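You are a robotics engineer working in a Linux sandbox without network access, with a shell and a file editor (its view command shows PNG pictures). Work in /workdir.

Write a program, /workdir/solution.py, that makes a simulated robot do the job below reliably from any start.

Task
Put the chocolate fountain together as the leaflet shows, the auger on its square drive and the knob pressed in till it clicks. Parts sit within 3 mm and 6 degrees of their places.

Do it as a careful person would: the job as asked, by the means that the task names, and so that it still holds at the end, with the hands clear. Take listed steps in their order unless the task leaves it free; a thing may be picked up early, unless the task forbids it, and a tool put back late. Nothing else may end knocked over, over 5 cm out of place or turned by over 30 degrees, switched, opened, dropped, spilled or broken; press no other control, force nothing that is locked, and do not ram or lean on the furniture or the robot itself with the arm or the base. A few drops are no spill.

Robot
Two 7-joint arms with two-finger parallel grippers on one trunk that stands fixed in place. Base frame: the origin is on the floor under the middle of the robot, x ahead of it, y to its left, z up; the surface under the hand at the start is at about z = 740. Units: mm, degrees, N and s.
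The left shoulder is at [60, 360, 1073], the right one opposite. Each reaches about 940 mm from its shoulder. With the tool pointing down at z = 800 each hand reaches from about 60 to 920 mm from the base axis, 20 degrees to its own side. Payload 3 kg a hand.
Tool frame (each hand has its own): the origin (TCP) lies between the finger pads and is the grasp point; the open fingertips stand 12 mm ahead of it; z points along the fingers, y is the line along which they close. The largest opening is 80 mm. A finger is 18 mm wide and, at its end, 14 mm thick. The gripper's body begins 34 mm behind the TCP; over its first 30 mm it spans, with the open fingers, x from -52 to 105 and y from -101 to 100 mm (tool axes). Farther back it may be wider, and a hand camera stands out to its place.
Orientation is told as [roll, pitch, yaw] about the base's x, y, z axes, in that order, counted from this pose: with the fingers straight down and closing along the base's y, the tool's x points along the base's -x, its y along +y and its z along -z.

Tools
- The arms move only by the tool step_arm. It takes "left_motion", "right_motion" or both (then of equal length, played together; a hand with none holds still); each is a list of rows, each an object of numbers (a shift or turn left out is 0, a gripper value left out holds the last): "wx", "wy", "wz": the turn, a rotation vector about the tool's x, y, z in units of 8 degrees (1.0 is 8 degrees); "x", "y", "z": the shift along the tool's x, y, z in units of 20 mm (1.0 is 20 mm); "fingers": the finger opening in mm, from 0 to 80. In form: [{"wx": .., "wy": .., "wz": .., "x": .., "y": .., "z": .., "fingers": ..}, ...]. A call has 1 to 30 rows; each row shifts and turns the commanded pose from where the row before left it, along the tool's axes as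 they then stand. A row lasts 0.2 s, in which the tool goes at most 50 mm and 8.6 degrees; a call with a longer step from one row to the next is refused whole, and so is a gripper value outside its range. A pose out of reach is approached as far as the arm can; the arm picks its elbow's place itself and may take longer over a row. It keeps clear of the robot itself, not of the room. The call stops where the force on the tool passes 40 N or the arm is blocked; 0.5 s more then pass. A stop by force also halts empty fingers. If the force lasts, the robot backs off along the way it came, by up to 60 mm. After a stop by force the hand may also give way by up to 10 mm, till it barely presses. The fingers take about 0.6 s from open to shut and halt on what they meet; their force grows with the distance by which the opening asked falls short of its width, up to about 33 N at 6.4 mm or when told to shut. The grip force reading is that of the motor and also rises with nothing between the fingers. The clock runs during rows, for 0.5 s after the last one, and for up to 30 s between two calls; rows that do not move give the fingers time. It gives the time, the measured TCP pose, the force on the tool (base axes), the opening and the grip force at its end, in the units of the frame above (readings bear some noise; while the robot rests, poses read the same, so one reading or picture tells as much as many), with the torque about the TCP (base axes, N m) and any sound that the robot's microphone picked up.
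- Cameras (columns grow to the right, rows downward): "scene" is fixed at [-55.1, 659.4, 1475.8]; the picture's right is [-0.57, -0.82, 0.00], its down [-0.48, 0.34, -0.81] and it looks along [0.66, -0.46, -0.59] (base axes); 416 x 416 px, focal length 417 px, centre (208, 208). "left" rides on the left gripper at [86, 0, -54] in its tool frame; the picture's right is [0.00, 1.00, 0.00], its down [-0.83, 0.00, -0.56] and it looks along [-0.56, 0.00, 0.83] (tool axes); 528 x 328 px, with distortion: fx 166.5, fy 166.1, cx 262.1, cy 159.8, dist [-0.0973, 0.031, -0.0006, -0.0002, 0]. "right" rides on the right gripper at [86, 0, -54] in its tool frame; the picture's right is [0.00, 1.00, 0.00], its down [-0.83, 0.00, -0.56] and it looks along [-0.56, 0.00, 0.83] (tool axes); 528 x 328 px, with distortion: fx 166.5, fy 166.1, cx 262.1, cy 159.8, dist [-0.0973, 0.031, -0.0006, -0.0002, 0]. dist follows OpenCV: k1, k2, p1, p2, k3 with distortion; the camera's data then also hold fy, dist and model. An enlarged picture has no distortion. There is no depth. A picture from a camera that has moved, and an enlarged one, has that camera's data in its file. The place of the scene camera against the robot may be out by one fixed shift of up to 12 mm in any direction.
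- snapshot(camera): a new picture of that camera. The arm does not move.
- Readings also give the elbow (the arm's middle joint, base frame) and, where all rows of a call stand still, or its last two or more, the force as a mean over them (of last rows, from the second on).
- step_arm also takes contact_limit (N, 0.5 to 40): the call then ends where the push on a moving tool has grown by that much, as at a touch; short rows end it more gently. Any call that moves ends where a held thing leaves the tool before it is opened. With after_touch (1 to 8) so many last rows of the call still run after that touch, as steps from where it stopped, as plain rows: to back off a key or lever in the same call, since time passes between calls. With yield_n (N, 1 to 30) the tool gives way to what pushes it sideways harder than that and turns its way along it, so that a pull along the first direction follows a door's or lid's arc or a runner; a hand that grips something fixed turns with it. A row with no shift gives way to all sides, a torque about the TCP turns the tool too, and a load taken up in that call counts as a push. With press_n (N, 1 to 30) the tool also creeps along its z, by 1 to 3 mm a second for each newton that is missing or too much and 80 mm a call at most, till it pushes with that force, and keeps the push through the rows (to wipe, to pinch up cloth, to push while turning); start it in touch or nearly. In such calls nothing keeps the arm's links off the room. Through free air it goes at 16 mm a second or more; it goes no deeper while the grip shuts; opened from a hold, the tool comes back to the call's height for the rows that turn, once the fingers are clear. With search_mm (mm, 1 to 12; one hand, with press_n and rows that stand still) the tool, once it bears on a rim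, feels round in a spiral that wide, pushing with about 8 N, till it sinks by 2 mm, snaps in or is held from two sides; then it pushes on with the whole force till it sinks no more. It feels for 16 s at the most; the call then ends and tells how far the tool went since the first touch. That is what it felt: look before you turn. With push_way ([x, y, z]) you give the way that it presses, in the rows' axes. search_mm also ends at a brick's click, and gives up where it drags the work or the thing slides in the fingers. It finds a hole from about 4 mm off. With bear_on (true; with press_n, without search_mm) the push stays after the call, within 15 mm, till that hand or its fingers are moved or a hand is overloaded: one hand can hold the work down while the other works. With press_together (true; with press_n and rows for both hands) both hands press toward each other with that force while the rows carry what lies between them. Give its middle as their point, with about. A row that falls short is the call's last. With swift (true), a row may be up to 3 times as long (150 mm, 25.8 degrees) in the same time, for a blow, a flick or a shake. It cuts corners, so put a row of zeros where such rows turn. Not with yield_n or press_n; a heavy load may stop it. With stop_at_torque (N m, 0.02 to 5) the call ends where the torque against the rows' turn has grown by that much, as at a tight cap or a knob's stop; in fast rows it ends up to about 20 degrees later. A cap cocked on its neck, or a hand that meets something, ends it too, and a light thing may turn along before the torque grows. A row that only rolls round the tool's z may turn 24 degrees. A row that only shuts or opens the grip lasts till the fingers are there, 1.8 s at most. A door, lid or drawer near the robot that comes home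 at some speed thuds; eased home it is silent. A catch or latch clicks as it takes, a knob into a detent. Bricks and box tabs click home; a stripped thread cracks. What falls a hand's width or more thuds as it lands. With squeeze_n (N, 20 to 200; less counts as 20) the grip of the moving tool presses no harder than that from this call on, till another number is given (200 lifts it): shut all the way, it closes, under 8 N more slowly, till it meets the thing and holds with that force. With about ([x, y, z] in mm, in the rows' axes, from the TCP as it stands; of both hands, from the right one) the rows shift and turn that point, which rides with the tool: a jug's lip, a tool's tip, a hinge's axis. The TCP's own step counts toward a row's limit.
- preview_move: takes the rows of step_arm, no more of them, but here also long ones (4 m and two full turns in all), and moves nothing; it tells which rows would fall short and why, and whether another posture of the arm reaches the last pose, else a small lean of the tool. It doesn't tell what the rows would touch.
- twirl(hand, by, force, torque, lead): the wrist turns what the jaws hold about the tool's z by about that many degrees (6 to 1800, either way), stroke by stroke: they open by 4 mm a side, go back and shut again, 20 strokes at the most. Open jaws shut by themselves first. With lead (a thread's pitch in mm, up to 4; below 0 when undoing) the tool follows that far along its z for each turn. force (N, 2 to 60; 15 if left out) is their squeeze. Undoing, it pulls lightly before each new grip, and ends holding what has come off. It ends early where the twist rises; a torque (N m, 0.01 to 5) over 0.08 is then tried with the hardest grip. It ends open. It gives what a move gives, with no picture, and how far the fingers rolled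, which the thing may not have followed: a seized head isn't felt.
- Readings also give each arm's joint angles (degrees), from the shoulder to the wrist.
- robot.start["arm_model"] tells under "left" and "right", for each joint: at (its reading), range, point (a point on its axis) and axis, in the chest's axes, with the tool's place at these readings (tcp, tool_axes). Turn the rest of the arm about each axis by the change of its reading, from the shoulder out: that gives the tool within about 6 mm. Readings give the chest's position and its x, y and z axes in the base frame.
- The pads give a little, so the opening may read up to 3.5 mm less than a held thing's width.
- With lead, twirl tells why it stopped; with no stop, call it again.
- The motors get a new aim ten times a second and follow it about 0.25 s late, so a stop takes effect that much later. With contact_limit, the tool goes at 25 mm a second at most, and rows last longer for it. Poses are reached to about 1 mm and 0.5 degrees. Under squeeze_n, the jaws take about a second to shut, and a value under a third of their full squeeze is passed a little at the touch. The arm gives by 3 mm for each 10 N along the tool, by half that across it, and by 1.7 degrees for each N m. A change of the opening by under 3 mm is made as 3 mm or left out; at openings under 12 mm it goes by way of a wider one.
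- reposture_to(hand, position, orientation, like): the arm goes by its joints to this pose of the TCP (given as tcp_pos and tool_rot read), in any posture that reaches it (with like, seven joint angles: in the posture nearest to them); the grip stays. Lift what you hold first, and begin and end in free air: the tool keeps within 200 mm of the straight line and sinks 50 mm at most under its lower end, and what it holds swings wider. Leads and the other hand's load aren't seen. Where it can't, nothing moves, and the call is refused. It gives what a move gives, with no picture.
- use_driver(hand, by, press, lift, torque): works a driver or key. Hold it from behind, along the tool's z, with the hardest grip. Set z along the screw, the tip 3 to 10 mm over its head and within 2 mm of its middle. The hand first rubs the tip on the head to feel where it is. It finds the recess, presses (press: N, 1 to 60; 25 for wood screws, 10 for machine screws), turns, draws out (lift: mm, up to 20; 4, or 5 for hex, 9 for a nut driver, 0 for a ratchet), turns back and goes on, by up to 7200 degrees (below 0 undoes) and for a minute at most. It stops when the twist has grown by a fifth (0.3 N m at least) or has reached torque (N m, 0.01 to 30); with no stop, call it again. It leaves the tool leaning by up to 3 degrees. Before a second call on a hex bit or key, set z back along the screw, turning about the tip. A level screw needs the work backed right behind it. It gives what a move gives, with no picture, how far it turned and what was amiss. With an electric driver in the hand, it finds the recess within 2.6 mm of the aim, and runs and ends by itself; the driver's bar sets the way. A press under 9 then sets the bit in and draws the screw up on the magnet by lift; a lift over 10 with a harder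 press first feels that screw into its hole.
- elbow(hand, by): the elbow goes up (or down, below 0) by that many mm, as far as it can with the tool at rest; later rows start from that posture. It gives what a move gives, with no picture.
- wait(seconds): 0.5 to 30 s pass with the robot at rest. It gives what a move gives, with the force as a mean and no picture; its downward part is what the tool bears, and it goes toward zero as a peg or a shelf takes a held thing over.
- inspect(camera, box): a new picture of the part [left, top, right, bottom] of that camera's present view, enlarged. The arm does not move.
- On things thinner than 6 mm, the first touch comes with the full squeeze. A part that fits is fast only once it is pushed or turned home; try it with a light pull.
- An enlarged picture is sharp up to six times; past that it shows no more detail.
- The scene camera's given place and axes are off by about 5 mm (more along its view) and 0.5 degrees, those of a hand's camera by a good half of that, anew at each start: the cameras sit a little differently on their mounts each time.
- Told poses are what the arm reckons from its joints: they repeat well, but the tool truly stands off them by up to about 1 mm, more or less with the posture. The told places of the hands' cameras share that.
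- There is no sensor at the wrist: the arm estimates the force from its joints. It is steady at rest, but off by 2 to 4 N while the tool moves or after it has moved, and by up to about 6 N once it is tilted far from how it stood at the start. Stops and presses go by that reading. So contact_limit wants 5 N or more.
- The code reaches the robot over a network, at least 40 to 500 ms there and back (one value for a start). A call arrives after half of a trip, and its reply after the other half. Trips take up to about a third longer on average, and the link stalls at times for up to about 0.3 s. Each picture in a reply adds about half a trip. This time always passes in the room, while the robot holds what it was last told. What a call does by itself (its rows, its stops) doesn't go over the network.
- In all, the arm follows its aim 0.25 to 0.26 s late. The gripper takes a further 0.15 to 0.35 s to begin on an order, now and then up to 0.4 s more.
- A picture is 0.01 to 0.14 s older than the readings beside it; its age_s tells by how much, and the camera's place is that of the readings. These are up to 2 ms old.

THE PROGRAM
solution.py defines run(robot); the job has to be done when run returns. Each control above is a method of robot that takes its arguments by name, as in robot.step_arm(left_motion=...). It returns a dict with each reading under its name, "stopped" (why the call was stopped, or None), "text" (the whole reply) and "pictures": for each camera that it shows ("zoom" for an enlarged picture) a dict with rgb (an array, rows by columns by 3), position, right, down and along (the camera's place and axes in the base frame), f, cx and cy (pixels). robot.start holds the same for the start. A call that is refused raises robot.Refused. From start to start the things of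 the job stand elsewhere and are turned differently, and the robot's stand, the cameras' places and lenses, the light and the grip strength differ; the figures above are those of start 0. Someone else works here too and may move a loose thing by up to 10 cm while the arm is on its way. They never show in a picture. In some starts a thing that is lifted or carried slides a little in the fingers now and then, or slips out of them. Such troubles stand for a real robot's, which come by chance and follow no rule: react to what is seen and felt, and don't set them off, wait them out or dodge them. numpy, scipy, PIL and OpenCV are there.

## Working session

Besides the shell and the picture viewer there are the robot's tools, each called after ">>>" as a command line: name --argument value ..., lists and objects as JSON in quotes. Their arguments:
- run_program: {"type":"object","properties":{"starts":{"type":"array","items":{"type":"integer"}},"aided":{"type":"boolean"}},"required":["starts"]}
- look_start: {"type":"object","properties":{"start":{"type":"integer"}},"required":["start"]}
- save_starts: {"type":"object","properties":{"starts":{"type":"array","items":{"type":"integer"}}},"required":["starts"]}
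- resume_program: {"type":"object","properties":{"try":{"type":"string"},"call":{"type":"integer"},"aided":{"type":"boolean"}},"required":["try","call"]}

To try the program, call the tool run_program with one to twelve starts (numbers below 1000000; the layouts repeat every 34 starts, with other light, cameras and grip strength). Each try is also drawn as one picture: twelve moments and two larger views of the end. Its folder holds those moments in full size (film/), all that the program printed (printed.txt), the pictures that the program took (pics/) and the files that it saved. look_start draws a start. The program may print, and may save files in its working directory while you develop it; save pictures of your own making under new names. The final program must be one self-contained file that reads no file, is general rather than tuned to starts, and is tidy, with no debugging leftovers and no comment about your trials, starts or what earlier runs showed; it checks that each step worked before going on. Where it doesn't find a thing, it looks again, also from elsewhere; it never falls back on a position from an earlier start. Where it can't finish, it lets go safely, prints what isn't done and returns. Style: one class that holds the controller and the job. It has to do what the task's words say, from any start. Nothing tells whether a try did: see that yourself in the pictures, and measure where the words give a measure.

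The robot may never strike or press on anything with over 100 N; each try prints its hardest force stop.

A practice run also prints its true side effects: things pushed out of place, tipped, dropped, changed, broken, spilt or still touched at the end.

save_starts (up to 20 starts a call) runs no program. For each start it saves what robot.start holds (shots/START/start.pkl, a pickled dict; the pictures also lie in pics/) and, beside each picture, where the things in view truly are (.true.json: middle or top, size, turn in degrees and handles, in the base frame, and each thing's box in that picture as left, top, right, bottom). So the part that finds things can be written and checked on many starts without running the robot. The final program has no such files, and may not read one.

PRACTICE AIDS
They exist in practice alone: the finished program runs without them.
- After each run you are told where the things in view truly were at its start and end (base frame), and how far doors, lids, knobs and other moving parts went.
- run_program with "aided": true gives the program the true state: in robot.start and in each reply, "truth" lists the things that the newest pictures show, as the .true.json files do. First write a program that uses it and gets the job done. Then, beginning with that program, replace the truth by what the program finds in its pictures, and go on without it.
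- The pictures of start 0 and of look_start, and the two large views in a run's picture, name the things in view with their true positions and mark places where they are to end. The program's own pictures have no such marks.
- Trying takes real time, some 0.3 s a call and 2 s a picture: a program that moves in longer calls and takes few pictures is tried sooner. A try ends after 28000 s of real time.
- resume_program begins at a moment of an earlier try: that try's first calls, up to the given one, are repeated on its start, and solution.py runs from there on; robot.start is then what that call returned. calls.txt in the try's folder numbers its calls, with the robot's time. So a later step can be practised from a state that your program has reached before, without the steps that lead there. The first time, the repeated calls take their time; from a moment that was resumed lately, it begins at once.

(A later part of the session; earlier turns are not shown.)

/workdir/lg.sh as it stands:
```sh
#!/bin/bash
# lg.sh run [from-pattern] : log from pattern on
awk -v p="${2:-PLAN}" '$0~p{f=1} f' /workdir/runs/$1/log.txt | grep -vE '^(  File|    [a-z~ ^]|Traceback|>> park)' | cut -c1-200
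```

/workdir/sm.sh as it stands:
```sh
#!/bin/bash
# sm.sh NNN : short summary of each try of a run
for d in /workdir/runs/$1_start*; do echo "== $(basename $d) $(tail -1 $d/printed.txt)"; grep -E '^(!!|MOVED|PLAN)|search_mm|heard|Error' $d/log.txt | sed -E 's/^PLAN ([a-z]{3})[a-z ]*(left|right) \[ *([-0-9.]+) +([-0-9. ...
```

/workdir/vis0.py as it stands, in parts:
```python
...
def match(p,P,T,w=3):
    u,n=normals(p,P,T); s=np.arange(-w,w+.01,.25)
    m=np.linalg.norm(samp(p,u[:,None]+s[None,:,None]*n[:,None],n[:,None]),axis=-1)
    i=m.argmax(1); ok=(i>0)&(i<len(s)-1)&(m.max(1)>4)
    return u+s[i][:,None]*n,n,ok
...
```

>>> run_program --starts '[41,45,13,14,15,17]' --aided true

```text
start 41: the program ran to its end; ended at 581 s after 348 calls; force stops 0; side effects: none; picture: runs/021_start41/film.png
truly, at the start (base frame, mm): fountain base middle [646.0, 41.0, 778.0], turned 5.0 degrees; fountain basin middle [530.0, 282.0, 757.0], turned 65.0 degrees; auger middle [796.0, 169.0, 837.0], turned -98.0 degrees; fountain column middle [761.0, -112.0, 824.0], turned -103.0 degrees; large fountain tier middle [543.0, -157.0, 756.0], turned -91.0 degrees; middle fountain tier middle [804.0, -230.0, 756.0], turned -12.0 degrees; small fountain tier middle [872.0, -30.0, 756.0], turned 68.0 degrees; fountain crown middle [804.0, 309.0, 753.0], turned -103.0 degrees; crown knob middle [724.0, 227.0, 751.0], turned 2.0 degrees; auger stand middle [796.0, 169.0, 761.0], turned -98.0 degrees; knob stand middle [765.0, 395.0, 750.0], turned -90.0 degrees
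truly, at the end (base frame, mm): fountain base middle [646.0, 41.0, 778.0], turned 5.0 degrees; fountain basin middle [646.0, 41.0, 807.0], turned 19.0 degrees; fountain column middle [645.0, 42.0, 878.0], turned -87.0 degrees; large fountain tier middle [645.0, 41.0, 850.0], turned -79.0 degrees; middle fountain tier middle [645.0, 41.0, 888.0], turned 3.0 degrees; small fountain tier middle [645.0, 42.0, 924.0], turned 145.0 degrees; fountain crown middle [646.0, 42.0, 966.0], turned -104.0 degrees; crown knob middle [646.0, 42.0, 977.0], turned -79.0 degrees
Trouble: the basin slipped out of the fingers
Trouble: the small tier slipped out of the fingers
Trouble: the knob slipped out of the fingers
Trouble: the knob isn't where it was
Trouble: the knob slipped out of the fingers
The fountain is put together.
clock 581 calls 348 cpu 102 stack 9 click True

start 45: the program ran to its end; ended at 732 s after 660 calls; force stops 0; side effects: none; picture: runs/021_start45/film.png
truly, at the start (base frame, mm): fountain base middle [513.0, 119.0, 778.0], turned -11.0 degrees; fountain basin middle [470.0, 372.0, 757.0], turned 26.0 degrees; auger middle [793.0, 232.0, 837.0], turned -81.0 degrees; fountain column middle [670.0, 247.0, 824.0], turned 129.0 degrees; large fountain tier middle [723.0, 51.0, 756.0], turned -158.0 degrees; middle fountain tier middle [880.0, -139.0, 756.0], turned 163.0 degrees; small fountain tier middle [566.0, -140.0, 756.0], turned -126.0 degrees; fountain crown middle [725.0, 334.0, 753.0], turned 13.0 degrees; crown knob middle [713.0, 544.0, 751.0], turned -39.0 degrees; knob stand middle [679.0, 489.0, 750.0], turned -70.0 degrees; auger stand middle [793.0, 232.0, 761.0], turned -81.0 degrees
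truly, at the end (base frame, mm): fountain base middle [513.0, 119.0, 778.0], turned -11.0 degrees; fountain basin middle [514.0, 118.0, 807.0], turned -4.0 degrees; fountain column middle [514.0, 118.0, 878.0], turned 115.0 degrees; large fountain tier middle [514.0, 118.0, 850.0], turned -169.0 degrees; middle fountain tier middle [514.0, 118.0, 888.0], turned 148.0 degrees; small fountain tier middle [514.0, 118.0, 924.0], turned -114.0 degrees; fountain crown middle [725.0, 334.0, 753.0], turned 13.0 degrees; crown knob middle [713.0, 544.0, 751.0], turned -39.0 degrees
Trouble: the small tier slipped out of the fingers
Trouble: can't find the small tier
Trouble: can't find the small tier
Trouble: can't find the small tier
Trouble: can't find the small tier
Trouble: can't find the small tier
Trouble: can't find the small tier
Trouble: can't find the small tier
Trouble: can't find the small tier
Trouble: can't find the small tier
Not done: small tier, crown, knob not in place.
clock 732 calls 660 cpu 82 stack 6 click False

start 13: the program ran to its end; ended at 420 s after 272 calls; force stops 0; side effects: none; picture: runs/021_start13/film.png
truly, at the start (base frame, mm): fountain base middle [581.0, -47.0, 778.0], turned 180.0 degrees; fountain basin middle [643.0, 255.0, 757.0], turned -156.0 degrees; auger middle [771.0, 51.0, 837.0], turned -56.0 degrees; fountain column middle [858.0, -73.0, 824.0], turned -58.0 degrees; large fountain tier middle [693.0, -231.0, 756.0], turned 70.0 degrees; middle fountain tier middle [894.0, -441.0, 756.0], turned -44.0 degrees; small fountain tier middle [601.0, -444.0, 756.0], turned 153.0 degrees; fountain crown middle [793.0, 437.0, 753.0], turned 110.0 degrees; crown knob middle [671.0, 82.0, 751.0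], turned -53.0 degrees; auger stand middle [771.0, 51.0, 761.0], turned -56.0 degrees; knob stand middle [815.0, 295.0, 750.0], turned -90.0 degrees; leaflet middle [996.0, 220.0, 873.0], turned -91.0 degrees
truly, at the end (base frame, mm): fountain base middle [581.0, -47.0, 778.0], turned 180.0 degrees; fountain basin middle [582.0, -48.0, 807.0], turned 173.0 degrees; auger middle [582.0, -47.0, 869.0], turned -90.0 degrees; fountain column middle [581.0, -48.0, 878.0], turned 1.0 degrees; large fountain tier middle [581.0, -48.0, 850.0], turned 89.0 degrees; middle fountain tier middle [581.0, -48.0, 888.0], turned 46.0 degrees; small fountain tier middle [581.0, -49.0, 924.0], turned -162.0 degrees; fountain crown middle [582.0, -48.0, 966.0], turned 59.0 degrees; crown knob middle [582.0, -48.0, 977.0], turned -85.0 degrees
The fountain is put together.
clock 420 calls 272 cpu 43 stack 9 click True

start 14: the program ran to its end; ended at 522 s after 324 calls; force stops 0; side effects: none; picture: runs/021_start14/film.png
truly, at the start (base frame, mm): fountain base middle [612.0, -2.0, 778.0], turned -92.0 degrees; fountain basin middle [622.0, 206.0, 757.0], turned 87.0 degrees; auger middle [783.0, 138.0, 837.0], turned -101.0 degrees; fountain column middle [755.0, -128.0, 824.0], turned -137.0 degrees; large fountain tier middle [529.0, -185.0, 756.0], turned -81.0 degrees; middle fountain tier middle [894.0, -247.0, 756.0], turned 97.0 degrees; small fountain tier middle [571.0, -336.0, 756.0], turned 166.0 degrees; fountain crown middle [760.0, -35.0, 753.0], turned 41.0 degrees; crown knob middle [785.0, 439.0, 751.0], turned 3.0 degrees; auger stand middle [783.0, 138.0, 761.0], turned -101.0 degrees
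truly, at the end (base frame, mm): fountain base middle [612.0, -2.0, 778.0], turned -92.0 degrees; fountain basin middle [612.0, -1.0, 807.0], turned 73.0 degrees; fountain column middle [612.0, -2.0, 878.0], turned -121.0 degrees; large fountain tier middle [612.0, -1.0, 850.0], turned -50.0 degrees; middle fountain tier middle [612.0, -2.0, 888.0], turned -155.0 degrees; small fountain tier middle [612.0, -2.0, 924.0], turned -158.0 degrees; fountain crown middle [612.0, -2.0, 966.0], turned -65.0 degrees; crown knob middle [612.0, -2.0, 977.0], turned 83.0 degrees
Trouble: the middle tier slipped out of the fingers
Trouble: the small tier slipped out of the fingers
Trouble: the knob isn't where it was
The fountain is put together.
clock 522 calls 324 cpu 73 stack 9 click True

start 15: the program ran to its end; ended at 463 s after 295 calls; force stops 0; side effects: none; picture: runs/021_start15/film.png
truly, at the start (base frame, mm): fountain base middle [591.0, -51.0, 778.0], turned -170.0 degrees; fountain basin middle [594.0, 157.0, 757.0], turned -95.0 degrees; auger middle [769.0, 141.0, 837.0], turned -111.0 degrees; fountain column middle [892.0, -157.0, 824.0], turned 30.0 degrees; large fountain tier middle [609.0, -244.0, 756.0], turned -74.0 degrees; middle fountain tier middle [800.0, -370.0, 756.0], turned -50.0 degrees; small fountain tier middle [595.0, -452.0, 756.0], turned -32.0 degrees; fountain crown middle [778.0, -65.0, 753.0], turned -73.0 degrees; crown knob middle [689.0, 294.0, 751.0], turned 64.0 degrees; auger stand middle [769.0, 141.0, 761.0], turned -111.0 degrees; knob stand middle [765.0, 295.0, 750.0], turned -90.0 degrees
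truly, at the end (base frame, mm): fountain base middle [591.0, -51.0, 778.0], turned -170.0 degrees; fountain basin middle [591.0, -52.0, 807.0], turned -113.0 degrees; auger middle [591.0, -51.0, 869.0], turned -172.0 degrees; fountain column middle [591.0, -51.0, 878.0], turned 91.0 degrees; large fountain tier middle [591.0, -51.0, 850.0], turned -153.0 degrees; middle fountain tier middle [591.0, -51.0, 888.0], turned -20.0 degrees; small fountain tier middle [591.0, -51.0, 924.0], turned -13.0 degrees; fountain crown middle [590.0, -51.0, 966.0], turned -73.0 degrees; crown knob middle [590.0, -51.0, 977.0], turned 90.0 degrees
Trouble: the large tier isn't where it was
Trouble: the middle tier slipped out of the fingers
Trouble: the small tier slipped out of the fingers
The fountain is put together.
clock 463 calls 295 cpu 53 stack 9 click True

start 17: the program ran to its end; ended at 463 s after 282 calls; force stops 0; side effects: none; picture: runs/021_start17/film.png
truly, at the start (base frame, mm): fountain base middle [610.0, 110.0, 778.0], turned -123.0 degrees; fountain basin middle [561.0, 361.0, 757.0], turned -128.0 degrees; auger middle [794.0, 192.0, 837.0], turned -81.0 degrees; fountain column middle [874.0, 60.0, 824.0], turned -69.0 degrees; large fountain tier middle [567.0, -107.0, 756.0], turned -96.0 degrees; middle fountain tier middle [856.0, -119.0, 756.0], turned -8.0 degrees; small fountain tier middle [720.0, -258.0, 756.0], turned 88.0 degrees; fountain crown middle [774.0, 19.0, 753.0], turned -62.0 degrees; crown knob middle [824.0, 310.0, 751.0], turned 146.0 degrees; knob stand middle [765.0, 445.0, 750.0], turned -90.0 degrees
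truly, at the end (base frame, mm): fountain base middle [610.0, 110.0, 778.0], turned -123.0 degrees; fountain basin middle [611.0, 110.0, 807.0], turned -158.0 degrees; auger middle [611.0, 110.0, 869.0], turned -123.0 degrees; fountain column middle [611.0, 109.0, 878.0], turned -144.0 degrees; large fountain tier middle [612.0, 109.0, 850.0], turned -80.0 degrees; middle fountain tier middle [610.0, 109.0, 888.0], turned -8.0 degrees; small fountain tier middle [612.0, 110.0, 924.0], turned 118.0 degrees; fountain crown middle [610.0, 109.0, 966.0], turned -32.0 degrees; crown knob middle [610.0, 109.0, 977.0], turned -84.0 degrees
The fountain is put together.
clock 462 calls 282 cpu 58 stack 9 click True
```

```bash
cd /workdir && ./sm.sh 021; for s in 41 45 14 15; do echo == $s; grep -B4 -A0 '^!!.*slipped' runs/021_start$s/log.txt | cut -c1-210; done
```

```text
== 021_start13 clock 420 calls 272 cpu 43 stack 9 click True
bas:L p10. g38; aug:L p-12. g44; col:R p-24. g37; lar:R p0. g26; mid:R p-24. g32; sma:R p15. g42; cro:L p0. g34; kno:R p45. g13; 
   #267 t412 r n2 [ 581.6  -45.  1008.6] [ 0.   0.1 89.8] F [-3.2 -0.9 15.3] w 0.0   heard: snap
== 021_start14 clock 522 calls 324 cpu 73 stack 9 click True
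bas:L p10. g38; aug:L p0. g49; col:R p0. g43; lar:L p0. g30; mid:R p-24. g29; 
!! pick the middle tier slipped out of the fingers
mid:R p-24. g22; sma:R p15. g42; 
!! put the small tier slipped out of the fingers
sma:R p15. g42; cro:R p0. g13; 
!! fit the knob isn't where it was
kno:L p-0. g16; kno:L p45. g16; 
   #319 t514 l n2 [ 611.4   -4.5 1008.6] [  0.4  -0.5 -89.9] F [-1.5 -0.1 13.8] w 0.0   heard: snap
== 021_start15 clock 463 calls 295 cpu 53 stack 9 click True
bas:R p0. g37; aug:L p0. g54; col:R p-24. g29; lar:R p15. g34; 
!! pick the large tier isn't where it was
lar:L p0. g38; mid:R p0. g41; 
   #177 t278 r n10 [ 760.5 -284.2  927.4] [-0.1  0.4  8.4] F [1.1 0.1 1.7] w 0.0  STOP stopped in row 6 ( the held thing L the tool; the commanded  he
!! put the middle tier slipped out of the fingers
mid:R p0. g41; sma:R p15. g42; 
!! pick the small tier slipped out of the fingers
sma:R p15. g42; cro:R p0. g12; kno:L p45. g11; 
   #290 t455 l n2 [ 590.5  -53.1 1007.9] [  0.2   0.1 -90. ] F [-0.3  1.4 14.7] w 0.0   heard: snap
== 021_start17 clock 462 calls 282 cpu 58 stack 9 click True
bas:L p10. g38; aug:L p0. g48; col:L p-33. g33; lar:L p0. g41; mid:R p-24. g33; sma:R p0. g41; cro:R p-12. g19; kno:L p0. g16; kno:R p45. g16; 
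   #277 t454 r n2 [ 610.7  110.4 1008.3] [-0.2  0.1 89.5] F [ 1.4 -2.2 14.1] w 0.0   heard: snap
== 021_start41 clock 581 calls 348 cpu 102 stack 9 click True
bas:L p10. g38; 
!! pick the basin slipped out of the fingers
bas:L p10. g38; aug:L p0. g42; col:R p0. g42; lar:L p0. g34; mid:R p0. g41; sma:R p-33. g12; 
!! pick the small tier slipped out of the fingers
sma:R p-33. g13; cro:L p0. g20; kno:L p15. g22; 
!! set_down the knob slipped out of the fingers
!! fit the knob isn't where it was
kno:R p0. g25; 
!! set_down the knob slipped out of the fingers
kno:R p15. g24; kno:L p45. g16; 
   #343 t573 l n2 [ 647.1   41.  1007.7] [  0.7  -0.3 -89.6] F [-2.1  1.6 19.3] w 0.0   heard: snap
== 021_start45 clock 732 calls 660 cpu 82 stack 6 click False
bas:L p10. g27; aug:L p0. g25; col:L p0. g59; lar:R p-12. g29; mid:R p-24. g22; sma:L p0. g41; 
!! put the small tier slipped out of the fingers
!! survey can't find the small tier
!! survey can't find the small tier
!! survey can't find the small tier
!! survey can't find the small tier
!! survey can't find the small tier
!! survey can't find the small tier
!! survey can't find the small tier
!! survey can't find the small tier
!! survey can't find the small tier
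== 41
   #60 t78 l n9 [532.4 282.5 770.9] [ -0.1  10.  -15.1] F [ 0.2 -0.2  0.3] w 67.0 {'contact_limit': 8} 
   #61 t79 l n2 [531.9 281.6 770.9] [ -0.1  10.  -15.1] F [0.4 0.2 0.2] w 67.0  
   #62 t80 l n3 [531.9 281.7 770.8] [ -0.1  10.  -15.1] F [-0.7  0.5  2.2] w 57.7  
   #63 t82 l n6 [531.4 281.2 810.4] [ -0.1   9.9 -15.1] F [-0.2 -0.2  0.5] w 47.7  STOP stopped in row 6 (the held thing left the tool; the commanded p
!! pick the basin slipped out of the fingers
--
  #196 seek small tier r q0.83 [871.4 -30.3 740. ] lean 0.0 yaw -0.0 d [ 0.5  0.2 -0. ] truth d[-0.6 -0.3 -0. ] yaw 68.0 tilt 0 0.1s
   #197 t291 r n9 [868.4 -31.6 776. ] [ -0.4 -32.9  15. ] F [ 1.1 -0.2 -0.8] w 58.9 {'contact_limit': 8} 
   #198 t293 r n3 [868.4 -31.6 776. ] [ -0.4 -32.9  15.5] F [ 1.  -0.3 -0.9] w 39.4  
   #199 t295 r n6 [868.4 -31.5 812.4] [ -0.2 -32.6  15.3] F [ 0.  -1.  -0.7] w 6.8  STOP stopped in row 5 ( the held thing left the tool; the commanded 
!! pick the small tier slipped out of the fingers
--
   #260 t403 l n6 [613.9 249.8 866.6] [ 0.2 15.1  2.1] F [0.4 0.2 0.8] w 20.8  
   #261 t405 l n7 [481.1 161.7 867.4] [ -0.1  15.  -27.2] F [0.5 0.6 0.7] w 20.8  
   #262 t407 l n7 [438.7   1.6 806.7] [  0.1  14.9 -57.5] F [0.5 0.9 0.5] w 20.8  
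   #263 t408 l n3 [438.7   2.5 782.6] [  0.1  14.9 -57.4] F [1.2 0.4 1.6] w 0.0  STOP stopped in row 3 (the held thing left the tool; the commanded p
!! set_down the knob slipped out of the fingers
--
   #291 t467 r n6 [476.1  52.3 797.4] [ -0.3  -0.3 -39.8] F [-0.1 -0.8 -0.5] w 20.8  
>> set_down right
>> park left
   #292 t473 r n14 [479.9 157.  804.7] [-0.2 -0.4 23.3] F [ 0.7 -0.7 -0.4] w 0.0  STOP stopped in row 10 : the held thing left the tool; the commanded
!! set_down the knob slipped out of the fingers
== 45
  #188 seek column l q0.87 [512.4 118.5 795.4] lean 0.0 yaw -15.1 d [-1.5  0.4  1.5] truth d[-1.6  0.5  1.4] yaw 115.0 tilt 0 0.3s
   #189 t277 l n3 [ 512.7  117.7 1018.1] [  0.3  -0.8 -29.9] F [ 0.7  0.3 -0.7] w 39.1  
  #190 seek small tier l q0.84 [512.6 117.7 980.9] lean 0.3 yaw 14.9 d [ 0.1  0.2 -4.4] truth d[-1.4 -0.4  0.9] yaw -109.0 tilt 0 0.3s
   #191 t278 l n2 [ 512.5  118.7 1006.3] [ -0.3  -0.8 -29.9] F [-1.5  0.1 -0.1] w 0.0  STOP stopped in row 2 (the held thing left the tool; the commanded p
!! put the small tier slipped out of the fingers
== 14
  #156 seek middle tier r q0.86 [ 893.1 -247.5  740.5] lean 0.0 yaw -0.0 d [ 0.1 -0.1  0.5] truth d[-0.9 -0.5  0.5] yaw 97.0 tilt 0 0.1s
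   #157 t244 r n9 [ 890.6 -248.3  775.9] [  0.  -24.4  15.1] F [-1.4 -0.2  1.1] w 64.8 {'contact_limit': 8} 
   #158 t246 r n3 [ 890.7 -248.4  775.9] [  0.  -24.4  15.1] F [-1.6 -0.3  1. ] w 45.4  
   #159 t247 r n6 [ 890.6 -248.3  812.8] [ -0.3 -24.   15.2] F [1.1 0.9 0.7] w 35.3  STOP stopped in row 5 ( the held thing left the tool; the commanded 
!! pick the middle tier slipped out of the fingers
--
>> put right
>> park left
  #192 seek small tier r q0.66 [ 571.  -336.4  780.8] lean 0.4 yaw 0.1 d [-0.2 -0.6  0.6] truth d[ 0.1 -0.3  0.8] yaw 166.0 tilt 0 0.1s
   #193 t305 r n15 [ 566.2 -256.3  873.4] [ 0.4 14.8  6.9] F [-0.5 -0.4  0.1] w 4.3  STOP stopped in row 4 ( the held thing left the tool; the commanded 
!! put the small tier slipped out of the fingers
== 15
>> put right
>> park left
  #176 seek middle tier r q0.86 [ 799.3 -368.5  781.8] lean 0.2 yaw -0.0 d [0.1 0.2 1.6] truth d[0.3 0.5 1.8] yaw -50.0 tilt 0 0.1s
   #177 t278 r n10 [ 760.5 -284.2  927.4] [-0.1  0.4  8.4] F [1.1 0.1 1.7] w 0.0  STOP stopped in row 6 ( the held thing left the tool; the commanded  heard: thud
!! put the middle tier slipped out of the fingers
--
  #210 seek small tier r q0.82 [ 595.4 -450.7  741.4] lean 0.0 yaw 0.0 d [-0.1  0.2  1.4] truth d[0.4 1.3 1.4] yaw -32.0 tilt 0 0.1s
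   #211 t330 r n9 [ 597.  -451.1  774.4] [  0.2  15.1 -14.8] F [-3.1 -1.8  1.8] w 58.9 {'contact_limit': 8} 
   #212 t332 r n3 [ 597.  -451.   774.3] [  0.2  15.  -14.8] F [-3.1 -1.9  1.7] w 39.6  
   #213 t333 r n6 [ 596.6 -451.   814. ] [  0.2  15.  -14.8] F [-1.2  0.9  0.9] w 8.7  STOP stopped in row 6 ( the held thing left the tool; the commanded 
!! pick the small tier slipped out of the fingers
```

```bash
cd /workdir && cat > slips.py <<'EOF'
import glob,re,sys,numpy as np
for d in sorted(sum([glob.glob('runs/'+p+'*/log.txt') for p in sys.argv[1].split(',')],[])):
    L=open(d).read().split('\n'); out=[]; held=None
    for l in L:
        m=re.match(r'PLAN (.*?) (left|right)',l)
        if m: name=m[1]; held=None; P=None
        m=re.match(r'   #(\d+) t(\d+) (\w) n(\d+) \[(.*?)\] \[(.*?)\] F.* w ([\d.]+)',l)
        if m:
            p=np.array(m[5].split(),float); t=int(m[2])
            if held is not None and m[3]==held['h']: held['d']+=np.linalg.norm(p-held['p']); held['p']=p; held['t1']=t
            last=(p,t,m[3],float(m[7]))
            if held is None and 'name' in dir() and P is not None and m[4]=='3' and float(m[7])<P-5: held=dict(p=p,p0=p,d=0,t0=t,t1=t,h=m[3])
            P=float(m[7])
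        m=re.match(r'  #\d+ seek (.*?) [lr] q.* d \[(.*?)\] truth',l)
        if m and held and m[1]==name:
            dd=np.array(m[2].split(),float)
            if np.linalg.norm(dd)>3: out.append(f"slid {name[:3]} {dd} at {held['d']:.0f}mm")
        if l.startswith('!!') and 'slipped' in l and held: out.append(f"OUT {name[:3]} {held['d']:.0f}mm {held['t1']-held['t0']}s h{held['p'][2]-held['p0'][2]:.0f}"); held=None
        if l.startswith(('LOW','>> check')): held=None
    if out: print(d[5:-8],'; '.join(out))
EOF
python3 slips.py 016,017,018,019,020,021
```

```text
016_start0 OUT bas 130mm 4s h77; slid mid [ 0. -0. -6.] at 725mm
016_start1 slid mid [3.2 0.  0.2] at 40mm; slid mid [ 5.5 -0.1  0.1] at 507mm; slid mid [2.5 2.5 0.3] at 783mm; slid mid [4.1 4.1 0.5] at 909mm; slid mid [4.4 4.3 0.8] at 918mm
016_start4 slid aug [-1.4  1.1  3.6] at 40mm; slid aug [ 0.9 -1.5 -3.7] at 315mm; slid kno [ 25.6 -18.8   0. ] at 237mm; slid kno [ 19.3 -19.5   0. ] at 243mm
016_start6 OUT bas 35mm 2s h35; slid bas [-2.4 -2.6  2.8] at 36mm; slid bas [ 0.5  0.3 -5.7] at 329mm; slid cro [-0.5  0.3 -3.3] at 485mm
019_start16 slid cro [ 3.3 -2.   0.1] at 2010mm; slid kno [ 7.6  0.4 -0. ] at 1558mm; slid kno [30.3  9.3  0. ] at 1558mm; slid kno [35.9 -8.7  0. ] at 1558mm; slid kno [46.8  0.9 -0. ] at 1558mm; slid kno [39.2 -0.1 -0. ] at 2255mm
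019_start6 slid bas [-2.  -2.5  2.2] at 39mm
020_start34 slid kno [0.  3.8 0. ] at 374mm
020_start35 slid kno [ 14.6 -22.8  -0. ] at 287mm; slid kno [ 14.7 -18.8  -0. ] at 293mm
020_start36 slid cro [ 9.6 -5.  -0.1] at 65mm; slid kno [24.  21.2 -0. ] at 379mm; slid kno [23.9 18.9 -0. ] at 383mm
020_start37 slid kno [27.2 -1.9  0. ] at 860mm; slid kno [ 35.7 -10.4   0. ] at 860mm
020_start39 OUT mid 40mm 2s h40; slid mid [-0.2  0.4 -4.6] at 625mm; slid kno [ 17.  -20.9  -0. ] at 303mm; slid kno [  9.6 -17.1  -0. ] at 312mm; OUT kno 457mm 11s h265; slid kno [ 30.7 -14.9  -0. ] at 1342mm
020_start43 OUT sma 150mm 4s h117; slid kno [ 7.8 16.9  0. ] at 1558mm
020_start44 OUT mid 134mm 5s h115; slid kno [ 0.6  6.  -0. ] at 360mm
020_start45 OUT bas 31mm 2s h31
020_start46 slid col [-28.    0.    2.6] at 39mm; slid col [-3.9  8.7  0.7] at 564mm; slid col [ 9.6  2.6 -0.1] at 706mm; slid col [-8.6 -0.2  0.3] at 1507mm; slid kno [12.8 18.5 -0. ] at 1215mm
021_start14 OUT mid 37mm 1s h37; OUT sma 140mm 4s h100; slid kno [19.2 33.2 -0. ] at 384mm; slid kno [-0.1 -4.3 -0.9] at 523mm
021_start15 OUT mid 187mm 4s h154; OUT sma 40mm 1s h40
021_start17 slid kno [-18.8  24.9   0. ] at 1699mm; slid kno [-24.9  30.    0. ] at 1699mm
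021_start41 OUT bas 40mm 2s h40; OUT sma 36mm 2s h36; OUT kno 531mm 16s h26; OUT kno 145mm 7s h47; slid kno [-12.1 -35.6  -0. ] at 948mm
021_start45 slid sma [ 0.1  0.2 -4.4] at 463mm; OUT sma 475mm 10s h233
```

```bash
cd /workdir && ./lg.sh 021_start13 'PLAN large' | cut -c1-150 | head -75
```

```text
PLAN large tier right [ 693.  -230.1  773.     0.     0.    15. ] merit 50 gap 26 53
>> pick
   #146 t207 r n3 [ 693.3 -230.4  838.3] [ 0.   0.  15.1] F [ 0.1 -0.4  0.6] w 70.7  
   #147 t208 r n4 [ 693.6 -230.6  803. ] [ 0.   0.  15.1] F [-0.7 -1.1  0.6] w 70.7  
  #148 seek large tier r q0.85 [ 692.9 -230.1  741.4] lean 0.0 yaw -0.0 d [-0.1 -0.   1.4] truth d[-0.1  0.9  1.4] yaw 70.0 tilt 0 0.1s
   #149 t211 r n9 [ 692.7 -229.4  772.6] [ 0.   0.  15.1] F [-0.1 -0.4  0.2] w 70.7 {'contact_limit': 8} 
   #150 t214 r n3 [ 692.3 -229.4  772.8] [ 0.   0.  14.7] F [-0.5 -0.6  0. ] w 51.6  
   #151 t216 r n6 [ 692.1 -229.4  812.5] [ 0.  -0.1 14.7] F [-0.9 -1.  -2.4] w 51.6  
>> put right
  #152 seek large tier r q0.90 [ 691.8 -229.1  781.1] lean 0.1 yaw -0.0 d [-0.8  0.2  1.4] truth d[-0.2  0.9  1.1] yaw 70.0 tilt 0 0.2s
   #153 t220 r n13 [ 650.7  -85.2 1135.2] [ 0.  -0.2 21.8] F [-0.2 -1.5 -0.7] w 51.6  
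   #154 t222 r n8 [ 609.5   58.  1015.3] [-0.2  0.3 29.8] F [-0.5 -0.3 -2.2] w 51.6  
  #155 seek column r q0.89 [582.  -47.2 795.6] lean 0.0 yaw 59.9 d [ 0.7 -0.2  1.6] truth d[-1.   0.8  1.6] yaw 1.0 tilt 0 0.3s
   #156 t224 r n4 [ 596.7    4.9 1060.6] [ 0.1  0.  30.2] F [-0.8 -0.8 -0.4] w 51.6  
   #157 t226 r n4 [ 582.   -47.6 1017.6] [ 0.1  0.  29.8] F [-0.5 -0.9 -0.6] w 51.6  
  #158 seek large tier r q0.84 [581.8 -46.9 986.2] lean 0.1 yaw 15.1 d [ 0.3  0.4 -0. ] truth d[-1.2  0.1  1.2] yaw 85.0 tilt 0 0.3s
   #159 t227 r n3 [ 582.6  -47.7 1000.7] [ 0.1  0.  29.8] F [-0.5 -0.9  0.3] w 51.6  
   #160 t233 r n23 [582.6 -47.1 934.8] [ 0.1  0.  29.8] F [ 0.6 -0.5 -1.1] w 51.6 {'contact_limit': 7} 
LOW large tier slide 68 height 67.7 True
   #161 t234 r n3 [582.6 -47.1 934.8] [ 0.1  0.  29.8] F [ 0.6 -0.5 -0.4] w 63.5  
   #162 t236 r n4 [582.5 -47.8 980. ] [ 0.1  0.  29.8] F [-1.1 -0.7 -1.5] w 63.5  
   #163 t238 r n3 [582.5 -47.8 980. ] [ 0.1  0.  29.8] F [-1.  -0.6 -1.6] w 79.9  
>> check right large tier
  #164 seek large tier r q0.67 [580.7 -47.8 836.3] lean 0.9 yaw 15.1 d [-1.3 -0.5  0.7] truth d[-0.5  0.1  2.3] yaw 91.0 tilt 0 0.2s
>> fit middle tier
   #165 t240 r n3 [ 581.4  -47.5 1040.2] [-0.4 -0.2 29.8] F [-0.5 -0.8 -0.4] w 79.9  
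   #166 t244 r n14 [ 894.5 -439.2  838.6] [  0.1 -23.5   0.1] F [-0.6  1.  -0.3] w 79.9  
  #167 seek middle tier r q0.84 [ 894.5 -440.5  741. ] lean 0.0 yaw -0.0 d [-2.6 -0.2  1. ] truth d[0.5 0.5 1. ] yaw -44.0 tilt 0 0.1s
PLAN middle tier right [ 892.1 -440.5  775.6    0.   -24.    -0. ] merit 39 gap 32 47
>> pick
   #168 t246 r n3 [ 894.3 -439.4  838.8] [  0.1 -23.6   0.1] F [-2.2  0.3  0.5] w 65.1  
   #169 t247 r n4 [ 892.3 -441.4  806.1] [ -0.2 -24.1  -0.2] F [-1.3 -0.4 -0.7] w 65.1  
  #170 seek middle tier r q0.85 [ 894.2 -440.4  741.1] lean 0.0 yaw -0.0 d [-0.3  0.1  1.1] truth d[0.2 0.6 1.1] yaw -44.0 tilt 0 0.1s
   #171 t250 r n9 [ 892.1 -439.9  775. ] [  0.3 -23.9   0.1] F [-1.6  0.   0.3] w 65.1 {'contact_limit': 8} 
   #172 t252 r n3 [ 892.1 -439.9  775.1] [  0.3 -23.9   0.1] F [-1.6  0.6 -0.5] w 45.9  
   #173 t254 r n6 [ 891.5 -439.6  815.2] [  0.3 -23.9   0.1] F [-1.1 -1.4 -1.3] w 45.9  
>> put right
  #174 seek middle tier r q0.78 [ 893.  -439.6  781.1] lean 0.2 yaw -0.1 d [-0.6 -0.1  1. ] truth d[-1.   0.5  1.1] yaw -44.0 tilt 0 0.1s
   #175 t258 r n13 [ 723.2 -232.3 1044.7] [-0.3  0.  45. ] F [-1.  -1.3 -1.5] w 45.9  
   #176 t261 r n11 [ 557.2  -23.5 1044.9] [  0.6 -24.3  90. ] F [-0.2 -0.4 -0.7] w 45.9  
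  #177 seek column r q0.83 [581.7 -47.6 794.9] lean 0.0 yaw 59.9 d [-0.4 -0.4 -0.7] truth d[-0.3  0.4  0.9] yaw 1.0 tilt 0 0.3s
   #178 t263 r n3 [ 582.6  -49.6 1019.3] [  0.3 -23.7  90.1] F [-1.5 -0.2  0.9] w 45.9  
  #179 seek middle tier r q0.75 [582.4 -47.7 985.5] lean 0.3 yaw 90.0 d [-0.2  0.6  0.3] truth d[-0.7 -0.6  1.5] yaw 46.0 tilt 0 0.3s
   #180 t265 r n3 [ 581.8  -49.8 1002.1] [  0.6 -24.2  90. ] F [-1.3 -0.7 -2.4] w 45.9  
   #181 t270 r n24 [581.4 -49.4 934.5] [  0.6 -24.2  90. ] F [-0.3 -0.8 -0.1] w 45.9 {'contact_limit': 7} 
LOW middle tier slide 28 height 28.5 True
   #182 t272 r n3 [581.4 -49.4 934.6] [  0.6 -24.2  90. ] F [-0.3 -0.7  0.4] w 58.1  
   #183 t273 r n4 [581.  -49.1 979.7] [  0.6 -24.2  90. ] F [-1.3 -0.5  0. ] w 58.1  
   #184 t275 r n3 [581.  -49.2 979.6] [  0.6 -24.2  90. ] F [-1.2 -0.8  0.2] w 79.9  
>> check right middle tier
  #185 seek middle tier r q0.76 [581.4 -47.5 872.8] lean 0.3 yaw 90.0 d [-0.2  0.1  0.5] truth d[-0.6 -0.4  0.8] yaw 46.0 tilt 0 0.2s
>> fit small tier
   #186 t282 r n22 [ 603.6 -444.1  840.8] [ -0.3  15.1 -14.8] F [-1.6  0.4  1.3] w 79.9  
  #187 seek small tier r q0.79 [ 601.4 -442.8  741. ] lean 0.0 yaw 0.0 d [0.4 0.3 1. ] truth d[0.4 1.2 1. ] yaw 153.0 tilt 0 0.1s
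PLAN small tier right [ 602.9 -443.2  774.9   -0.    15.   -15. ] merit 48 gap 42 41
>> pick
   #188 t284 r n3 [ 603.6 -444.   840.9] [ -0.3  15.  -15.2] F [-1.2  0.2  0.6] w 59.1  
   #189 t285 r n4 [ 602.2 -443.6  804.7] [  0.   14.7 -14.7] F [0.  0.2 1. ] w 59.1  
  #190 seek small tier r q0.87 [ 601.3 -442.9  741.3] lean 0.0 yaw 0.0 d [-0.2 -0.   1.3] truth d[0.3 1.1 1.3] yaw 153.0 tilt 0 0.1s
   #191 t288 r n9 [ 603.5 -442.2  774.9] [  0.2  14.9 -14.9] F [-0.2  0.2  0.6] w 59.1 {'contact_limit': 8} 
   #192 t289 r n2 [ 602.8 -443.5  774.9] [  0.3  14.9 -14.9] F [-0.8 -1.1  0.6] w 59.1  
   #193 t291 r n3 [ 602.7 -443.5  775. ] [  0.1  15.2 -15. ] F [ 0.3 -0.5 -0.4] w 39.4  
   #194 t292 r n6 [ 602.2 -443.3  814.9] [  0.1  15.2 -15. ] F [ 0.7 -0.1 -0.3] w 39.4  
>> put right
  #195 seek small tier r q0.72 [ 600.7 -442.8  781.1] lean 0.3 yaw -0.0 d [0.  0.1 1.2] truth d[-0.2  1.2  1.1] yaw 153.0 tilt 0 0.1s
   #196 t297 r n13 [ 603.2 -211.5 1079.4] [ 0.1 15.   7.7] F [ 0.3  0.7 -0.9] w 39.4  
   #197 t299 r n9 [ 600.    21.1 1017.7] [ 0.1 15.1 30.2] F [-0.5  0.8  0. ] w 39.4  
  #198 seek column r q0.89 [581.3 -47.3 795.9] lean 0.0 yaw 59.9 d [-0.3  0.3  1. ] truth d[-0.7  0.7  1.9] yaw 1.0 tilt 0 0.4s
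   #199 t301 r n3 [ 599.5  -13.9 1028.1] [ 0.  15.1 30.1] F [-2.6 -0.6  0.7] w 39.4  
   #200 t302 r n3 [ 582.7  -47.2 1019.3] [ 0.  15.1 30.1] F [-0.3 -0.4 -0.3] w 39.4  
  #201 seek small tier r q0.68 [581.5 -47.1 985.9] lean 0.2 yaw 45.0 d [0.1 0.8 0.4] truth d[-0.5  0.8  1.9] yaw -162.0 tilt 0 0.3s
   #202 t304 r n3 [ 582.9  -47.4 1004.2] [-0.6 14.7 29.5] F [-1.1 -0.3 -0.3] w 39.4  
   #203 t305 r n2 [ 582.9  -46.6 1004.3] [-0.6 14.7 29.5] F [-0.9 -0.3  0.2] w 39.4  
   #204 t306 r n2 [ 581.7  -46.9 1003.3] [-0.6 14.7 29.5] F [-0.5 -0.1 -0.2] w 39.4  
   #205 t307 r n2 [ 582.1  -47.9 1003.1] [-0.6 14.7 29.5] F [-1.3  0.6  0.1] w 39.4  
```

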